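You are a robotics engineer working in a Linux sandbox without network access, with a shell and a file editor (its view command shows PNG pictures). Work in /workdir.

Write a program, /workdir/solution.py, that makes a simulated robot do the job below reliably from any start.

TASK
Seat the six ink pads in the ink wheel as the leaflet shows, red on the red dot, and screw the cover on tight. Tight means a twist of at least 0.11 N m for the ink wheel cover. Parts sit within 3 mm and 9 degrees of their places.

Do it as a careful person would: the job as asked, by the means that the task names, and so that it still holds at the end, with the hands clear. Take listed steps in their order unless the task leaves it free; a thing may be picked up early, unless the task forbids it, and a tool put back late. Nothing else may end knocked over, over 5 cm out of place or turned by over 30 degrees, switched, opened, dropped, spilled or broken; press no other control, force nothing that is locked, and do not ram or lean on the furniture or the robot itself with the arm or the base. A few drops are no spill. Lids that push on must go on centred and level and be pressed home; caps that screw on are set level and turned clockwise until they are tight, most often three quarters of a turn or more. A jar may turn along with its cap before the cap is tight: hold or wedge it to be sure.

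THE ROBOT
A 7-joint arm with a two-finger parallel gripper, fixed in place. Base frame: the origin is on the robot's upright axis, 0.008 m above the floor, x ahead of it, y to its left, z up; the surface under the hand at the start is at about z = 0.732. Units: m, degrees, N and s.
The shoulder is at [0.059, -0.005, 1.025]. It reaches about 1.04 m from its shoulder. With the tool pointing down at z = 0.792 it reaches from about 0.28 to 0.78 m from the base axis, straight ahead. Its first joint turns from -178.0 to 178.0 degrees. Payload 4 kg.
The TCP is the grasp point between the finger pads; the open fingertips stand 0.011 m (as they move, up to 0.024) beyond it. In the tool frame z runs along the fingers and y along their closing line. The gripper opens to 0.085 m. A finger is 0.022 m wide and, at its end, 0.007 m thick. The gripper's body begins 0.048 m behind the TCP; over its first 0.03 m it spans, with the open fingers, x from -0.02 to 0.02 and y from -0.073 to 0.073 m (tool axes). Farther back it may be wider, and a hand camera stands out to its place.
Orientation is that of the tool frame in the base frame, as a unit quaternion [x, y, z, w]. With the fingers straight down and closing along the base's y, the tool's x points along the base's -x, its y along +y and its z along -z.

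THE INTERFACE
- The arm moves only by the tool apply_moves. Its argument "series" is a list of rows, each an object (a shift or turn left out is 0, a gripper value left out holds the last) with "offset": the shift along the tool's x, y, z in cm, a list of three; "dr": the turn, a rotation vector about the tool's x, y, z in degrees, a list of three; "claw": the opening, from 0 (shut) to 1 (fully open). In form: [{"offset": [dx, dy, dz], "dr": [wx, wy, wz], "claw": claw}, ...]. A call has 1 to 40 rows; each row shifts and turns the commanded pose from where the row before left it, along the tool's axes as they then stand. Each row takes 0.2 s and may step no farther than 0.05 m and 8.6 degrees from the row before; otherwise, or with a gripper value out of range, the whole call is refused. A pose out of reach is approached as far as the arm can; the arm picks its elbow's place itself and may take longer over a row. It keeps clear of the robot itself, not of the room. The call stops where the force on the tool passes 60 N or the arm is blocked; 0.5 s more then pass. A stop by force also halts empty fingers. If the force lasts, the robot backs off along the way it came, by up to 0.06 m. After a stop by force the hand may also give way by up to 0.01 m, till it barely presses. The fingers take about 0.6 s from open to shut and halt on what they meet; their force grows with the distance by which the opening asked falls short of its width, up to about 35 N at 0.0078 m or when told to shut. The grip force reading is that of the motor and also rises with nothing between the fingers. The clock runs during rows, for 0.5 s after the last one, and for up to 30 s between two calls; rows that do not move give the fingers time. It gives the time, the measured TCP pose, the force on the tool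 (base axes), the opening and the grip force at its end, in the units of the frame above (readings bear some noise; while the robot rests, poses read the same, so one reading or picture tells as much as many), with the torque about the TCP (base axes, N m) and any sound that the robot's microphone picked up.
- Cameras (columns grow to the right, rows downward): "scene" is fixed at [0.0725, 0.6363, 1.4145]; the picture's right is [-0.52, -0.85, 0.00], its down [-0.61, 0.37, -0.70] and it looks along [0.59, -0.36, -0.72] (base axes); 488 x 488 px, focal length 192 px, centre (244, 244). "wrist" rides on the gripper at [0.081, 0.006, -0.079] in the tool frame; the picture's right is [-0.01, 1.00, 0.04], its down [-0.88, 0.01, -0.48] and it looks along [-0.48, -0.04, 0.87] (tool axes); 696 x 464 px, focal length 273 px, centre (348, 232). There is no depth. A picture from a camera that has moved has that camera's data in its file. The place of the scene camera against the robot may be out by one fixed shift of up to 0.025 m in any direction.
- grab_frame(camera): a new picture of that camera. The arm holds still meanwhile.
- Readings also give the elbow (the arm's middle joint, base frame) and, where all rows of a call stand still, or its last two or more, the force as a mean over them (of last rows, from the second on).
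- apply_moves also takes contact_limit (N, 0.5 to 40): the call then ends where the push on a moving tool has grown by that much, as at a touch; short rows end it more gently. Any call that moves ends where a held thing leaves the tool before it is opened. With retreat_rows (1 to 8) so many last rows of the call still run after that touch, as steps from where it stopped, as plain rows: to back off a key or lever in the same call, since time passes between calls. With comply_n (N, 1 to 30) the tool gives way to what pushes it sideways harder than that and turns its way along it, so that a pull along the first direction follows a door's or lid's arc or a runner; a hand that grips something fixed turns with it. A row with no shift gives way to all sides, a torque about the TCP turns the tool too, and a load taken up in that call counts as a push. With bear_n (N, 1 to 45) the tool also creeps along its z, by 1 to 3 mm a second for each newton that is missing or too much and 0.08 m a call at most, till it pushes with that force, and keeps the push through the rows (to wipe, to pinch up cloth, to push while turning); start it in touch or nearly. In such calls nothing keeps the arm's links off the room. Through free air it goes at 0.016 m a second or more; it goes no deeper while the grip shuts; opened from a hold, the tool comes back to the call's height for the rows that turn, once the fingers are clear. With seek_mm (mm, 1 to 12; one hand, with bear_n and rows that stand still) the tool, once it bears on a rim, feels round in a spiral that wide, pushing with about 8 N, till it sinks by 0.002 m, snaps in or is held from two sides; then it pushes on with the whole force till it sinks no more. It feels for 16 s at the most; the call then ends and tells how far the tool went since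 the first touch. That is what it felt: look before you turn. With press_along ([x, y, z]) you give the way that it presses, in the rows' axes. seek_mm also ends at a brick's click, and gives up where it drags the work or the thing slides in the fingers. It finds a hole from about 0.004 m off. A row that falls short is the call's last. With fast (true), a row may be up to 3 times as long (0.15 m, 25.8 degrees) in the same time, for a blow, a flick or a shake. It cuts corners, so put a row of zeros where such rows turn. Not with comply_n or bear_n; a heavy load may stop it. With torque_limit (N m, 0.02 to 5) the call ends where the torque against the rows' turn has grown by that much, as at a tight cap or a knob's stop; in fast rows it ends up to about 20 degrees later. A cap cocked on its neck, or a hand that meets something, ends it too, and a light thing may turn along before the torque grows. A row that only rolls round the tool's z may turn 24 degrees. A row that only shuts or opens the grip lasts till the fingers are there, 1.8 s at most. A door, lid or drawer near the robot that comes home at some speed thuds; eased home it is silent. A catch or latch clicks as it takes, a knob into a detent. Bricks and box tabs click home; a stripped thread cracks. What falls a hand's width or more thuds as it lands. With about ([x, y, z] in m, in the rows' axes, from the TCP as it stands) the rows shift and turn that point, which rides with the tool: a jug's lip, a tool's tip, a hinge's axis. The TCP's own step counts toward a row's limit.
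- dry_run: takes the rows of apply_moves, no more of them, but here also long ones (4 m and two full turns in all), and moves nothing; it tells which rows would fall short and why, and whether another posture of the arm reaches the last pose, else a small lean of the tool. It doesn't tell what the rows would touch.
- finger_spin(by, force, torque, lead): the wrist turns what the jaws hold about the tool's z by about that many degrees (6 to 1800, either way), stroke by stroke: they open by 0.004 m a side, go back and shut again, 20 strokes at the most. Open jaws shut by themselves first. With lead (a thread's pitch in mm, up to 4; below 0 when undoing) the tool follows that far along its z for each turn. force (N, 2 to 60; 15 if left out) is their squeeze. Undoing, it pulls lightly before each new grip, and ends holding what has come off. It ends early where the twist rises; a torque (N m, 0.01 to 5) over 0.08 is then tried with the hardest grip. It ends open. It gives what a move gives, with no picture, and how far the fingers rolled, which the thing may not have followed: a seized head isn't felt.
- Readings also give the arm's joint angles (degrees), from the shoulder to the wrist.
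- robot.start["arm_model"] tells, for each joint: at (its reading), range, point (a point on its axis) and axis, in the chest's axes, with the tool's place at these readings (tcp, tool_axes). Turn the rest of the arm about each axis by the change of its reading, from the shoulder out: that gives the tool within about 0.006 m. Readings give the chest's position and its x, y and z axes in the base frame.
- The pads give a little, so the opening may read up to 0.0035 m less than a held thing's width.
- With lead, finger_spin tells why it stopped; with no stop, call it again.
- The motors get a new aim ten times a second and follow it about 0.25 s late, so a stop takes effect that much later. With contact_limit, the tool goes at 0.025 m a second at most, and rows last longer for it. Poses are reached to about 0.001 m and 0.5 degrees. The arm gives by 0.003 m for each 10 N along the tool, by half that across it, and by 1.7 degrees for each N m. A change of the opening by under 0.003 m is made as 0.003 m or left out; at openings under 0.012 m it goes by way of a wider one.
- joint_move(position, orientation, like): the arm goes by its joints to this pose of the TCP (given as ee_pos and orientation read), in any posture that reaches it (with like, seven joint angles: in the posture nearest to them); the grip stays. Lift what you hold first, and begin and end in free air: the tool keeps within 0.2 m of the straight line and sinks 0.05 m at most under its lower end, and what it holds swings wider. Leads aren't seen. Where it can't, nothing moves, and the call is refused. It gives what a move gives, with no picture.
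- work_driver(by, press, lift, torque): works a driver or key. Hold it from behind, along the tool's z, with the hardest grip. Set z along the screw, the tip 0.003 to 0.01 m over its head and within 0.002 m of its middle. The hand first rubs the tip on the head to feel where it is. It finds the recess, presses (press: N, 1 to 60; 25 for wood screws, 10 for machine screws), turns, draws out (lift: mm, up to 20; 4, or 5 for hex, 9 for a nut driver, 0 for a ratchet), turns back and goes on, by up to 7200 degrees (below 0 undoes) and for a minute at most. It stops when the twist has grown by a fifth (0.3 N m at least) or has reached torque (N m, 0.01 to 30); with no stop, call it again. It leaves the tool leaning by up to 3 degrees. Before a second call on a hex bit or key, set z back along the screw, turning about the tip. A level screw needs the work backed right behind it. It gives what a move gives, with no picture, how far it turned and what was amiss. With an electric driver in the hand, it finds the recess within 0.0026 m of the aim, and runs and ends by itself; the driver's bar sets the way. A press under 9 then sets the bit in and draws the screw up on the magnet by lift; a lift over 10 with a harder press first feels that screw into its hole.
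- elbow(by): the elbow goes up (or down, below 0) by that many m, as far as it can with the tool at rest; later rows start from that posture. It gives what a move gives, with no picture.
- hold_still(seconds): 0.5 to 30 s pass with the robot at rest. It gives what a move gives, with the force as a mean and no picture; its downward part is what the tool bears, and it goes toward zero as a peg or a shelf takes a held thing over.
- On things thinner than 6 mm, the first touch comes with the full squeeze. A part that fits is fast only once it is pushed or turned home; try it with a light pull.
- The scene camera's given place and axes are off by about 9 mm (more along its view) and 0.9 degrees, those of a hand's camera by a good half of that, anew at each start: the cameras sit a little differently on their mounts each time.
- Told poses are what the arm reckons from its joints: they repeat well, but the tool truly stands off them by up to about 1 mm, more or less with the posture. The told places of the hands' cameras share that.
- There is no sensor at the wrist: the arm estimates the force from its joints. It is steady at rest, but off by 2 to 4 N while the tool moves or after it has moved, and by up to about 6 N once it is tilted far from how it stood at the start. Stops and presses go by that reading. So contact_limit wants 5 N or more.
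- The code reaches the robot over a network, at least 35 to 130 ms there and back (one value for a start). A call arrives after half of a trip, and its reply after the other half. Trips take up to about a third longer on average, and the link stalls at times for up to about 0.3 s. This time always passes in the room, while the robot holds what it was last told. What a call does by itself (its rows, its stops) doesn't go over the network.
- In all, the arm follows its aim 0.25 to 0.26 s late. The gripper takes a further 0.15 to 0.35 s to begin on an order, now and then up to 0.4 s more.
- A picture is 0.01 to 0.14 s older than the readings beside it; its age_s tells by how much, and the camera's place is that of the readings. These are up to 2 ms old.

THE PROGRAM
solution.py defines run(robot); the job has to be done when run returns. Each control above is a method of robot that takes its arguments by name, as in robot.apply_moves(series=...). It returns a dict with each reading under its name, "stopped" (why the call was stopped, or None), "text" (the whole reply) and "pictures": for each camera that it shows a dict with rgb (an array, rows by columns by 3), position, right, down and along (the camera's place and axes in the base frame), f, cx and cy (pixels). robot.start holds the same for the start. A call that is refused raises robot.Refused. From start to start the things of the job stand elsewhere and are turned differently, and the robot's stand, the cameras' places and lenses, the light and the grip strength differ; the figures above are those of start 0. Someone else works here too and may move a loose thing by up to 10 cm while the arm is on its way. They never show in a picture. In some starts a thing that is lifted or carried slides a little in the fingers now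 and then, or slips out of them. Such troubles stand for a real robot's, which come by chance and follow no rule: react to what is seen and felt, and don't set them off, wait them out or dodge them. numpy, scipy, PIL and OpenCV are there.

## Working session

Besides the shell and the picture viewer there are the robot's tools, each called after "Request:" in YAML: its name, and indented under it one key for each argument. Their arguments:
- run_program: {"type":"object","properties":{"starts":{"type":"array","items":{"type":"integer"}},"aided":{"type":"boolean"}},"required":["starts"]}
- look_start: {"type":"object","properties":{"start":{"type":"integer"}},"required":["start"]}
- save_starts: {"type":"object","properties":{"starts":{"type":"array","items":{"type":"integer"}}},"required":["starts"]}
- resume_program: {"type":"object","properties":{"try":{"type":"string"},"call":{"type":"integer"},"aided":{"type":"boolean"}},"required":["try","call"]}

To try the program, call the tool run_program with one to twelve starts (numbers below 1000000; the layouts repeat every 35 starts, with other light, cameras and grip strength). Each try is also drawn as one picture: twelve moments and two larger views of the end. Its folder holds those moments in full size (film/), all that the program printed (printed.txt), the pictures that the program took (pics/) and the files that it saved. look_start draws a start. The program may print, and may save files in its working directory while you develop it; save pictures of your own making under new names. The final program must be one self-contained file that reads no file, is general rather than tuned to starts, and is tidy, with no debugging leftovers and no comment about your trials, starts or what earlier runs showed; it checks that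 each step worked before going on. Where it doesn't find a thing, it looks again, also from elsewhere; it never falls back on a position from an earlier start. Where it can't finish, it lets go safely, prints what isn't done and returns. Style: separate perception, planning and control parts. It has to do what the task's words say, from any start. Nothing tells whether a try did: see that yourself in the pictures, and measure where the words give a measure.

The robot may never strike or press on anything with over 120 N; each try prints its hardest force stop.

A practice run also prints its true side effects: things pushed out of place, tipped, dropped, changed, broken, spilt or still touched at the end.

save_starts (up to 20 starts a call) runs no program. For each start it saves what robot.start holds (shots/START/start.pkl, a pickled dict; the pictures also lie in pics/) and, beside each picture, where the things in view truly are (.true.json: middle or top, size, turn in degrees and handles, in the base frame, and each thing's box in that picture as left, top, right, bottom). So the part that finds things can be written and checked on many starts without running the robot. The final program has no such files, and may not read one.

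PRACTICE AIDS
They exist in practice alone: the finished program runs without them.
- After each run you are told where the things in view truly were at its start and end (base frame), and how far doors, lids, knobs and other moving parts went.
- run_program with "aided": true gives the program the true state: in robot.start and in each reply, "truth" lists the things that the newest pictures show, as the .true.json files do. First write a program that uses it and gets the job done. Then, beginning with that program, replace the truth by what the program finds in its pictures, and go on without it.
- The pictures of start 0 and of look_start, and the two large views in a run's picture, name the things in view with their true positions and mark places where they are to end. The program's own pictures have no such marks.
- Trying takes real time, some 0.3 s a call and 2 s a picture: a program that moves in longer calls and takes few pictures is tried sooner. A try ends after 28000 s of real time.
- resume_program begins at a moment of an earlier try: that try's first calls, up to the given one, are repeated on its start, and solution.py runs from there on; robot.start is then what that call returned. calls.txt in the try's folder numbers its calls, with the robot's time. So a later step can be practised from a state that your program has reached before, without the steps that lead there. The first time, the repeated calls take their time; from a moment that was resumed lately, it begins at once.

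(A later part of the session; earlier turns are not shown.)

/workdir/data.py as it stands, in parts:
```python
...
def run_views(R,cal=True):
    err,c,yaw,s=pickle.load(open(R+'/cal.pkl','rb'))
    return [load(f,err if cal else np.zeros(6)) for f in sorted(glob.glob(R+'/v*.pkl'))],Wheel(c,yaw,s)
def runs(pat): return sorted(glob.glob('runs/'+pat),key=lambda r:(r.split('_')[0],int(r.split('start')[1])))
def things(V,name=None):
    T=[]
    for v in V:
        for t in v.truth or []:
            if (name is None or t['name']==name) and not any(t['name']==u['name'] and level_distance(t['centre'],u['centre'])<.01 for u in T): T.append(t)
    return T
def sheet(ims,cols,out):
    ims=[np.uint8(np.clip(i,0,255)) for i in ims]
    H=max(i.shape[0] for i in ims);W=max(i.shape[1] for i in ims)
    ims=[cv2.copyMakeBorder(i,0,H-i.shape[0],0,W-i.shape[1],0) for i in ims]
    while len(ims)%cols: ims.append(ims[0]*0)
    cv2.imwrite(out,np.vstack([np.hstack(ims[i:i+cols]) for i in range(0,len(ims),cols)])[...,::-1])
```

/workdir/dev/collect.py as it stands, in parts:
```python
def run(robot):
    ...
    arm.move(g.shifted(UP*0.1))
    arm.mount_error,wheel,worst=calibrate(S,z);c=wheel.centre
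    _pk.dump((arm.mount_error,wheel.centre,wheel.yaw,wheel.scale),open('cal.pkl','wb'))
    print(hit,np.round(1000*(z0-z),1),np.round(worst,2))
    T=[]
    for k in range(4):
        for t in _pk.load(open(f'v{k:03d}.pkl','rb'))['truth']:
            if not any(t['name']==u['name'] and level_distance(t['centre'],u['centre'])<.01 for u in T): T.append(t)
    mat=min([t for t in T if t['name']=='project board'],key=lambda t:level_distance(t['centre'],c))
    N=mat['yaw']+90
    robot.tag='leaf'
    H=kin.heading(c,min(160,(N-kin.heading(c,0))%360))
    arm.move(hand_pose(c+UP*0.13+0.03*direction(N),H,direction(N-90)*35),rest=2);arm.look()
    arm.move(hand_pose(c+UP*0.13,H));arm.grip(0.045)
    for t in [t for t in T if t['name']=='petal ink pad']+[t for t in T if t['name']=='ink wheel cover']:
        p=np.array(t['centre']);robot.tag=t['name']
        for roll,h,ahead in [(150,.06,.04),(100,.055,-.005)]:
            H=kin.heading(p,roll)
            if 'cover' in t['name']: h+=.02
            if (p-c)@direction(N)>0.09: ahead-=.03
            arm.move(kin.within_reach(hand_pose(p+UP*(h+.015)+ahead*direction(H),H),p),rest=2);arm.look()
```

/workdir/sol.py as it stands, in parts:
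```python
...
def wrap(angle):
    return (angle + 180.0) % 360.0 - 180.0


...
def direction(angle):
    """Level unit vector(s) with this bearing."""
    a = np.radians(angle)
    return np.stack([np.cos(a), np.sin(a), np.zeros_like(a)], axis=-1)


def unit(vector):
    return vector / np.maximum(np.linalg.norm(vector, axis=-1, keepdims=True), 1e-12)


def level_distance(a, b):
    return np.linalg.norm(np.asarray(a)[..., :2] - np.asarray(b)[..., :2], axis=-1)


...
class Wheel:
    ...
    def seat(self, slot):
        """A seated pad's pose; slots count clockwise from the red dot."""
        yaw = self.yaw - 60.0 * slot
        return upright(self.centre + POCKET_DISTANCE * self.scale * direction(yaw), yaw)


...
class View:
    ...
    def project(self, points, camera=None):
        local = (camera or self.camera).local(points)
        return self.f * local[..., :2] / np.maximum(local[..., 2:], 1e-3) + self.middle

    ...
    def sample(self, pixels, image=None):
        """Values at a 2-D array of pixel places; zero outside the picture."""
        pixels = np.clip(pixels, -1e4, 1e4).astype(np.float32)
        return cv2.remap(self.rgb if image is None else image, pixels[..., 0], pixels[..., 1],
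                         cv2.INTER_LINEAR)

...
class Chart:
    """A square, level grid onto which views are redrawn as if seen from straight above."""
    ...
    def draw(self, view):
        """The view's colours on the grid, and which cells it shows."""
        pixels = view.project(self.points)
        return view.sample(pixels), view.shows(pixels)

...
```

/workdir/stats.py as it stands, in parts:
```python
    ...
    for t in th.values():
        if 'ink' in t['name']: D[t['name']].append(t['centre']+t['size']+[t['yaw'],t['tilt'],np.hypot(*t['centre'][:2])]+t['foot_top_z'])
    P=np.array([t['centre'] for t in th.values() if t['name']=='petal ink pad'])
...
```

View /workdir/pics/a.png

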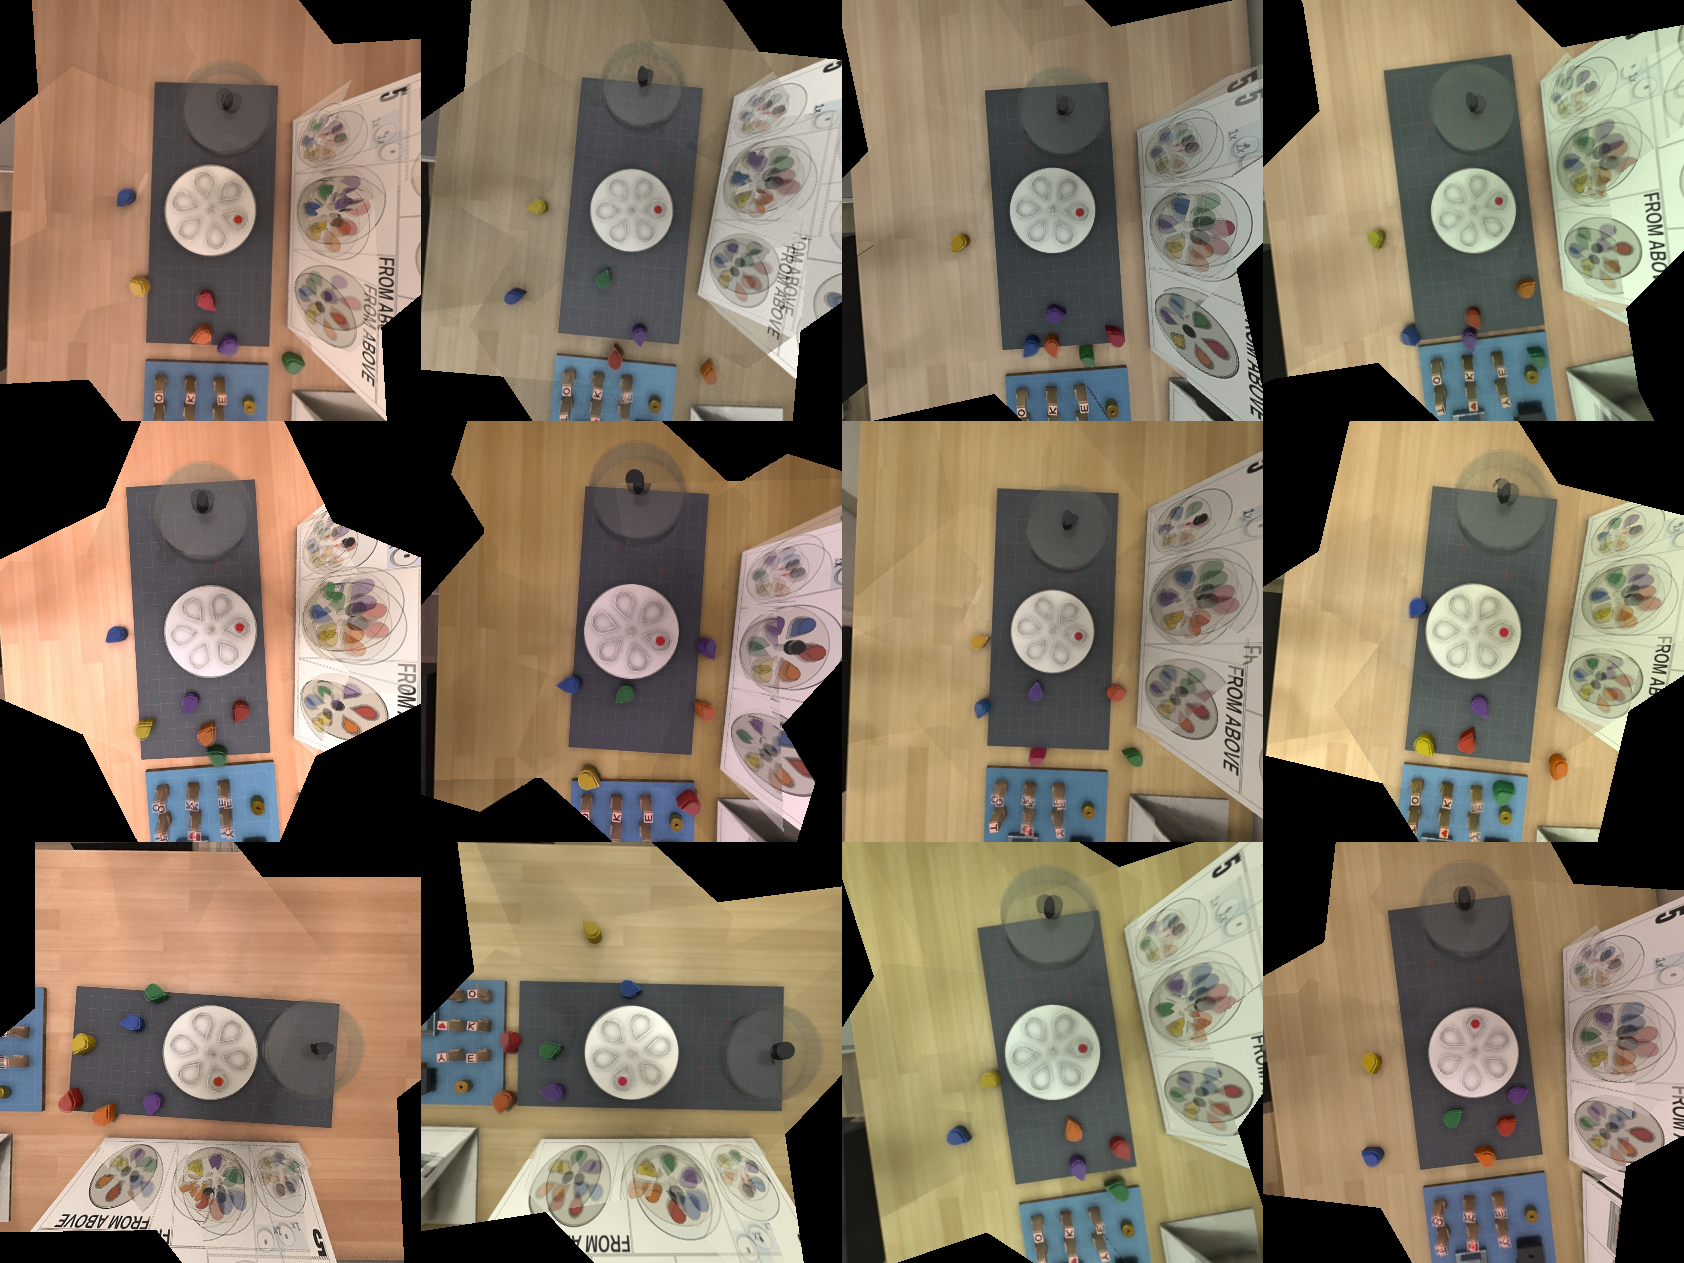

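View /workdir/pics/b.png

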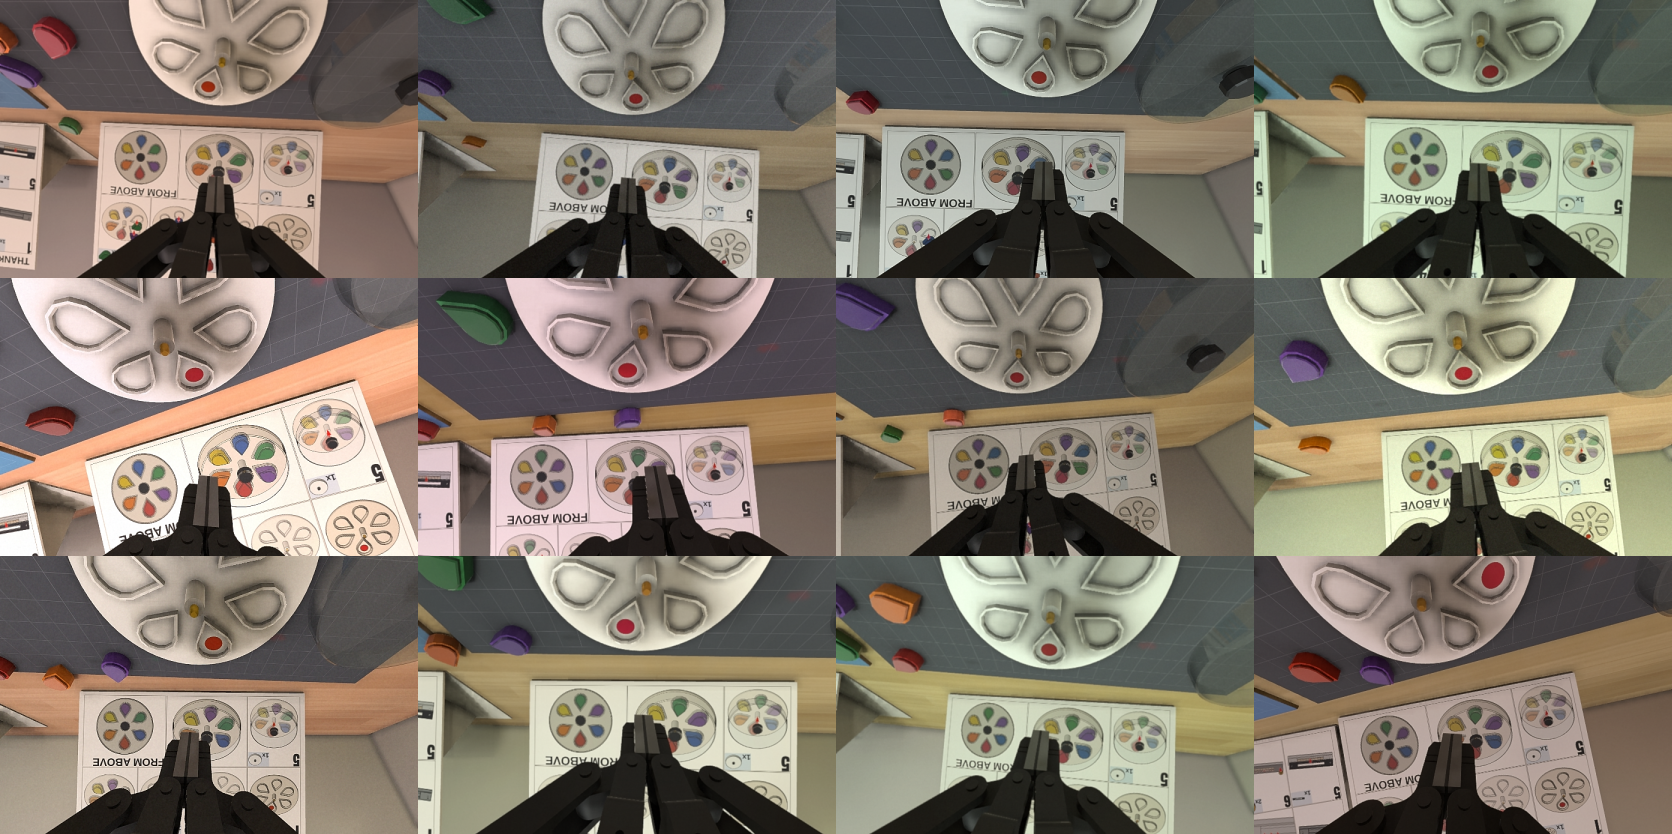

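```bash
cd /workdir
cat > t.py <<'E'
from data import *
A=[]
def white(v,w):
    ch=Chart(w.centre,w.radius,.002);im,m=ch.draw(v);px=im[m&(level_distance(ch.points,w.centre)<w.radius*.95)]
    px=px[px.max(1)<250]; g=np.median(px/px.mean(1,keepdims=True),0);return g,len(px)
def hs(px):
    h=cv2.cvtColor(np.float32(px).reshape(1,-1,3)/255,cv2.COLOR_RGB2HSV)[0];return h
for R in runs('010*'):
    V,w=run_views(R);g,n=white(V[5],w);T=things(V,'petal ink pad');o=[]
    for v in V[8:]:
        if 'pad' not in v.tag: continue
        t=min(T,key=lambda t:level_distance(t['centre'],V[8+(V.index(v)-8)//2*2+1].tool.p))
        u=v.project(np.array(t['centre']))
        if (V.index(v)%2==0):
            px=cv2.getRectSubPix(v.rgb/np.float32(g),(25,25),tuple(u));h=hs(np.median(px.reshape(-1,3),0))[0];o.append((int(wrap(h[0]-150)+150),round(float(h[1]),2)))
        if R[-2:] in('t9','11','23','t6'): A.append(cv2.getRectSubPix(v.rgb,(140,140),tuple(u)))
    ch=Chart(w.centre-.25*unit(w.centre*[1,1,0]),.03,.002);wood=[np.median(im[m],0) for im,m in map(ch.draw,V[:4]) if m.any()][0]
    print(R[-7:],g,n,sorted(o),'wood',hs(wood/g)[0])
sheet(A,12,'pics/a.png')
E
python3 t.py 2>/dev/null
```

```text
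_start1 [1.118 0.99  0.892] 5306 [(-7, 0.61), (16, 0.66), (44, 0.68), (126, 0.38), (223, 0.62), (262, 0.5)] wood [22.983  0.258  0.603]
_start2 [1.038 1.014 0.948] 4413 [(7, 0.64), (26, 0.73), (52, 0.68), (142, 0.43), (226, 0.59), (263, 0.47)] wood [34.929  0.168  0.554]
_start4 [1.004 1.037 0.959] 4635 [(-8, 0.74), (15, 0.78), (44, 0.86), (122, 0.52), (220, 0.72), (260, 0.56)] wood [24.235  0.24   0.598]
_start6 [0.997 1.079 0.925] 4679 [(11, 0.71), (28, 0.76), (54, 0.73), (143, 0.47), (228, 0.58), (267, 0.46)] wood [20.668  0.287  0.677]
_start7 [1.081 0.978 0.94 ] 5392 [(6, 0.67), (24, 0.72), (50, 0.72), (136, 0.48), (225, 0.62), (262, 0.49)] wood [29.28   0.255  0.923]
_start9 [1.096 0.952 0.952] 5731 [(0, 0.67), (20, 0.71), (48, 0.76), (134, 0.52), (223, 0.68), (261, 0.44)] wood [43.829  0.411  0.484]
start11 [1.063 1.011 0.926] 4411 [(-14, 0.66), (7, 0.57), (41, 0.71), (120, 0.49), (217, 0.66), (257, 0.52)] wood [39.558  0.306  0.65 ]
start13 [1.049 1.056 0.895] 5630 [(9, 0.81), (28, 0.93), (52, 0.94), (138, 0.56), (226, 0.71), (264, 0.56)] wood [28.218  0.25   0.684]
start16 [1.081 1.003 0.915] 5649 [(4, 0.74), (24, 0.84), (49, 0.82), (137, 0.51), (227, 0.66), (264, 0.54)] wood [21.246  0.295  0.749]
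start17 [1.045 1.023 0.932] 5429 [(-2, 0.65), (19, 0.73), (48, 0.78), (132, 0.5), (223, 0.64), (261, 0.51)] wood [40.439  0.295  0.63 ]
start23 [1.003 1.055 0.942] 5708 [(1, 0.63), (21, 0.73), (47, 0.74), (129, 0.45), (224, 0.61), (264, 0.47)] wood [40.626  0.328  0.626]
start24 [1.096 0.979 0.925] 5163 [(9, 0.81), (26, 0.93), (51, 0.93), (135, 0.54), (225, 0.71), (267, 0.53)] wood [43.246  0.302  0.567]
```

View /workdir/pics/a.png

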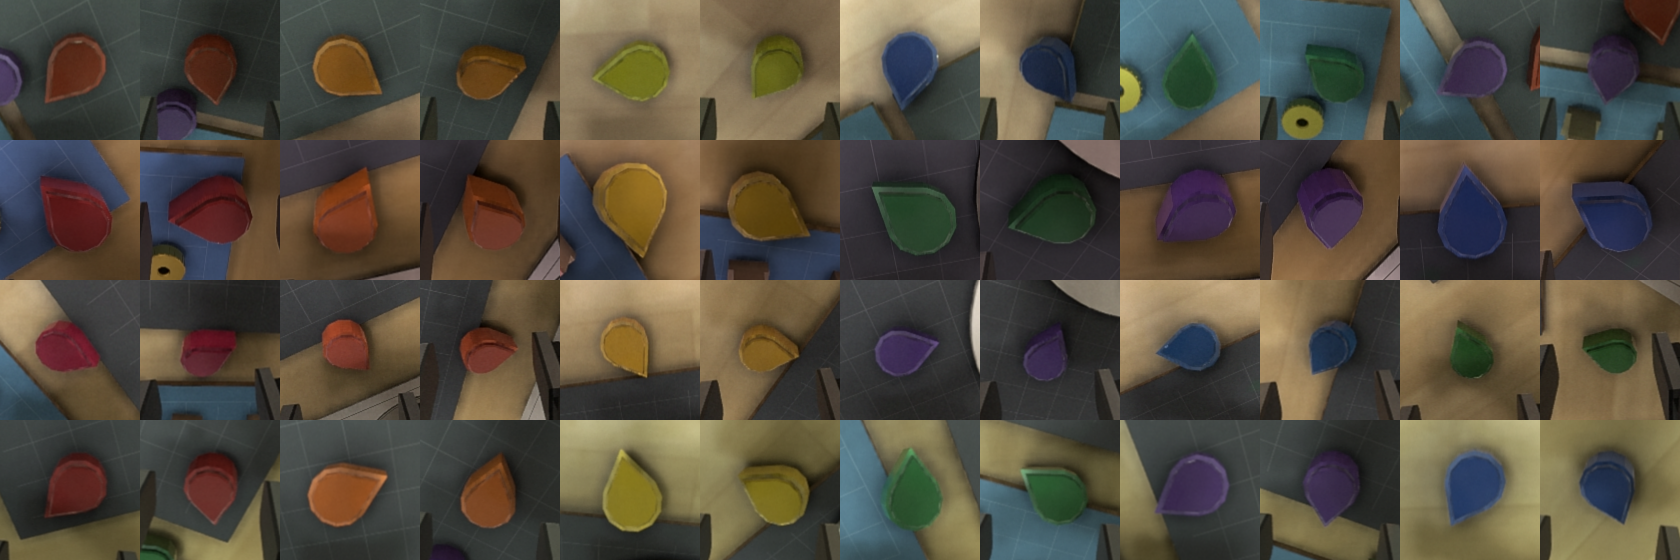

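```bash
cd /workdir; cat > t.py <<'E'
from data import *
def white(v,w):
    ch=Chart(w.centre,w.radius,.002);im,m=ch.draw(v);px=im[m&(level_distance(ch.points,w.centre)<w.radius*.95)]
    px=px[px.max(1)<250]; g=np.median(px/px.mean(1,keepdims=True),0);return g,len(px)
def hs(px):
    y=px@[.299,.587,.114];u=.492*(px[...,2]-y);v=.877*(px[...,0]-y)
    return wrap(np.degrees(np.arctan2(v,u))-103.5-150)+150,1-px.min(-1)/px.max(-1)
for R in runs('010*'):
    V,w=run_views(R);g,n=white(V[5],w);T=things(V,'petal ink pad');o=[]
    d=hs(np.median([v.sample(v.project(w.seat(0).p)[None,None])[0,0] for v in V[:7]],0)/g)
    for v in V[8::2]:
        if 'pad' not in v.tag: continue
        t=min(T,key=lambda t:level_distance(t['centre'],V[V.index(v)+1].tool.p))
        px=cv2.getRectSubPix(v.rgb/np.float32(g),(25,25),tuple(v.project(np.array(t['centre']))));h=hs(np.median(px.reshape(-1,3),0));o.append(int(h[0]-d[0]))
    b=max(things(V,'project board'),key=lambda t:level_distance(t['centre'],w.centre));m=min(things(V,'project board'),key=lambda t:level_distance(t['centre'],w.centre))
    def col(p,r=.03):
        ch=Chart(p,r,.002);return np.median(np.concatenate([im[m] for im,m in map(ch.draw,V[:4])]),0)/g
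    L=things(V,'ink wheel leaflet')[0];N=direction(L['yaw']+90);foot=np.array(L['centre'])-N*L['size'][1]/2
    print(R[-7:],'dot',np.round(d,2),sorted(o),'board',np.round(hs(col(np.array(m['centre'])+direction(m['yaw'])*.33,.015)),2),'mat',np.round(hs(col(w.centre+direction(m['yaw'])*.12)),2),L['size'],L['foot_top_z'],'%.3f'%((foot-w.centre)@N),'%.3f'%((foot-w.centre)@direction(L['yaw'])))
print({t['name']:t['size'] for t in things(V)})
E
python3 t.py 2>/dev/null
```

```text
_start1 dot [9.67 0.86] [-14, 2, 33, 132, 212, 265] board [211.49   0.41] mat [229.66   0.14] [0.416, 0.191, 0.262] [0.74, 1.003] 0.160 0.024
_start2 dot [-0.53  0.7 ] [5, 22, 54, 154, 226, 276] board [209.82   0.36] mat [216.52   0.15] [0.404, 0.185, 0.255] [0.739, 0.995] 0.161 -0.060
_start4 dot [1.71 0.69] [-6, 9, 41, 137, 217, 271] board [209.75   0.47] mat [222.47   0.15] [0.441, 0.202, 0.279] [0.742, 1.021] 0.180 0.072
_start6 dot [-1.66  0.65] [9, 25, 57, 155, 230, 284] board [208.87   0.42] mat [217.42   0.13] [0.422, 0.194, 0.267] [0.741, 1.008] 0.161 -0.031
_start7 dot [-2.58  0.72] [6, 22, 54, 152, 227, 278] board [203.55   0.47] mat [218.64   0.15] [0.427, 0.196, 0.269] [0.744, 1.014] 0.169 -0.002
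_start9 dot [-3.66  0.76] [3, 19, 52, 151, 226, 277] board [208.7    0.46] mat [181.86   0.17] [0.437, 0.201, 0.276] [0.738, 1.014] 0.204 0.038
start11 dot [-2.46  0.67] [-7, 7, 41, 140, 217, 269] board [204.17   0.48] mat [233.14   0.16] [0.441, 0.202, 0.278] [0.742, 1.021] 0.180 -0.038
start13 dot [-4.35  0.76] [10, 28, 58, 155, 230, 282] board [210.85   0.45] mat [234.25   0.18] [0.391, 0.179, 0.247] [0.741, 0.988] 0.192 -0.072
start16 dot [7.74 0.85] [-4, 11, 43, 141, 219, 269] board [175.15   0.25] mat [227.66   0.16] [0.388, 0.178, 0.245] [0.746, 0.991] 0.177 0.009
start17 dot [-7.99  0.75] [6, 22, 56, 154, 230, 282] board [206.85   0.41] mat [210.66   0.14] [0.426, 0.195, 0.269] [0.746, 1.015] 0.174 -0.031
start23 dot [-0.19  0.61] [0, 16, 48, 144, 223, 278] board [206.24   0.39] mat [231.29   0.05] [0.419, 0.192, 0.265] [0.746, 1.011] 0.191 -0.004
start24 dot [-3.98  0.72] [10, 25, 57, 152, 228, 286] board [212.76   0.44] mat [218.03   0.13] [0.422, 0.194, 0.267] [0.73, 0.997] 0.186 0.011
{'ink wheel base': [0.173, 0.173, 0.044], 'petal ink pad': [0.03, 0.041, 0.02], 'ink wheel cover': [0.172, 0.172, 0.047], 'project board': [0.524, 0.248, 0.007], 'ink wheel leaflet': [0.422, 0.194, 0.267], 'letter e block': [0.018, 0.022, 0.031], 'letter k block': [0.018, 0.022, 0.031], 'letter o block': [0.018, 0.022, 0.031], 'thumb nut': [0.025, 0.025, 0.011], 'letter y block': [0.018, 0.022, 0.031], 'heart block': [0.018, 0.022, 0.031], 'letter t block': [0.018, 0.022, 0.031], 'type holder': [0.267, 0.061, 0.033]}
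```

```bash
cd /workdir && ls -la . src dev runs | head -120 && cat build.sh
```

```text
.:
total 180
drwxr-xr-x  8 agent agent  4096 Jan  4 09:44 .
drwxr-xr-x 22 root  root   4096 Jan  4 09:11 ..
-rwxr-xr-x  1 agent agent   124 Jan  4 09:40 build.sh
-rw-r--r--  1 agent agent  3470 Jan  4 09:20 cal0.py
-rw-r--r--  1 agent agent  3811 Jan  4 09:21 common.py
-rw-r--r--  1 agent agent  1362 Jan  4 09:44 data.py
drwxr-xr-x  2 agent agent  4096 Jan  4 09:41 dev
-rw-r--r--  1 agent agent  1284 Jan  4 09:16 exp1.py
-rw-r--r--  1 agent agent  1810 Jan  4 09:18 exp2.py
-rw-r--r--  1 agent agent  1669 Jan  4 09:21 exp3.py
-rw-r--r--  1 agent agent  1498 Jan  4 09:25 exp4.py
-rw-r--r--  1 agent agent   574 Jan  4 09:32 exp5.py
-rw-r--r--  1 agent agent   812 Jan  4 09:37 exp6.py
-rw-r--r--  1 agent agent 29978 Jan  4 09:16 ov.txt
-rw-r--r--  1 agent agent  1122 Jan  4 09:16 overview.py
drwxr-xr-x  2 agent agent  4096 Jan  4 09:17 pics
drwxr-xr-x 21 agent agent  4096 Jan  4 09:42 runs
drwxr-xr-x 37 agent agent  4096 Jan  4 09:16 shots
-rw-r--r--  1 agent agent   776 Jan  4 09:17 show.py
-rw-r--r--  1 agent agent 23634 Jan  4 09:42 sol.py
-rw-r--r--  1 agent agent 27815 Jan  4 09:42 solution.py
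drwxr-xr-x  2 agent agent  4096 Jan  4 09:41 src
drwxr-xr-x  3 agent agent  4096 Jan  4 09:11 start0
-rw-r--r--  1 agent agent  1442 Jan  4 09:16 stats.py
-rw-r--r--  1 agent agent  1622 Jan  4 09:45 t.py
-rw-r--r--  1 agent agent   248 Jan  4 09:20 x5.npy

dev:
total 16
drwxr-xr-x 2 agent agent 4096 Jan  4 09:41 .
drwxr-xr-x 8 agent agent 4096 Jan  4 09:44 ..
-rw-r--r-- 1 agent agent 2553 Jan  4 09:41 collect.py
-rw-r--r-- 1 agent agent 1628 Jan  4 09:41 rec.py

runs:
total 84
drwxr-xr-x 21 agent agent 4096 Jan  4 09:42 .
drwxr-xr-x  8 agent agent 4096 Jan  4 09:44 ..
drwxr-xr-x  3 agent agent 4096 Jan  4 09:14 002_start1
drwxr-xr-x  4 agent agent 4096 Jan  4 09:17 004_start0
drwxr-xr-x  4 agent agent 4096 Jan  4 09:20 005_start0
drwxr-xr-x  4 agent agent 4096 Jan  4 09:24 006_start0
drwxr-xr-x  4 agent agent 4096 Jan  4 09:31 007_start0
drwxr-xr-x  4 agent agent 4096 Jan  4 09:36 008_start0
drwxr-xr-x  4 agent agent 4096 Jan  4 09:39 009_start0
drwxr-xr-x  4 agent agent 4096 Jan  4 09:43 010_start1
drwxr-xr-x  4 agent agent 4096 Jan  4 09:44 010_start11
drwxr-xr-x  4 agent agent 4096 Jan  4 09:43 010_start13
drwxr-xr-x  4 agent agent 4096 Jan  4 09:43 010_start16
drwxr-xr-x  4 agent agent 4096 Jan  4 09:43 010_start17
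drwxr-xr-x  4 agent agent 4096 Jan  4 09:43 010_start2
drwxr-xr-x  4 agent agent 4096 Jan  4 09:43 010_start23
drwxr-xr-x  4 agent agent 4096 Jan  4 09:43 010_start24
drwxr-xr-x  4 agent agent 4096 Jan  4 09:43 010_start4
drwxr-xr-x  4 agent agent 4096 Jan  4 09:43 010_start6
drwxr-xr-x  4 agent agent 4096 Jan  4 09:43 010_start7
drwxr-xr-x  4 agent agent 4096 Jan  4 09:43 010_start9

src:
total 44
drwxr-xr-x 2 agent agent 4096 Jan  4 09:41 .
drwxr-xr-x 8 agent agent 4096 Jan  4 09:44 ..
-rw-r--r-- 1 agent agent  535 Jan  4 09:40 0_head.py
-rw-r--r-- 1 agent agent 5651 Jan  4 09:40 1_geometry.py
-rw-r--r-- 1 agent agent 4499 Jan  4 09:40 2_views.py
-rw-r--r-- 1 agent agent 6336 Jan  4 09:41 3_wheel.py
-rw-r--r-- 1 agent agent 3966 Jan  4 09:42 6_kinematics.py
-rw-r--r-- 1 agent agent 2647 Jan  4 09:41 8_arm.py
#!/bin/bash
# usage: build.sh [dev wrapper files...]
cd /workdir; cat src/[0-9]*.py > sol.py; cat sol.py "$@" > solution.py
```

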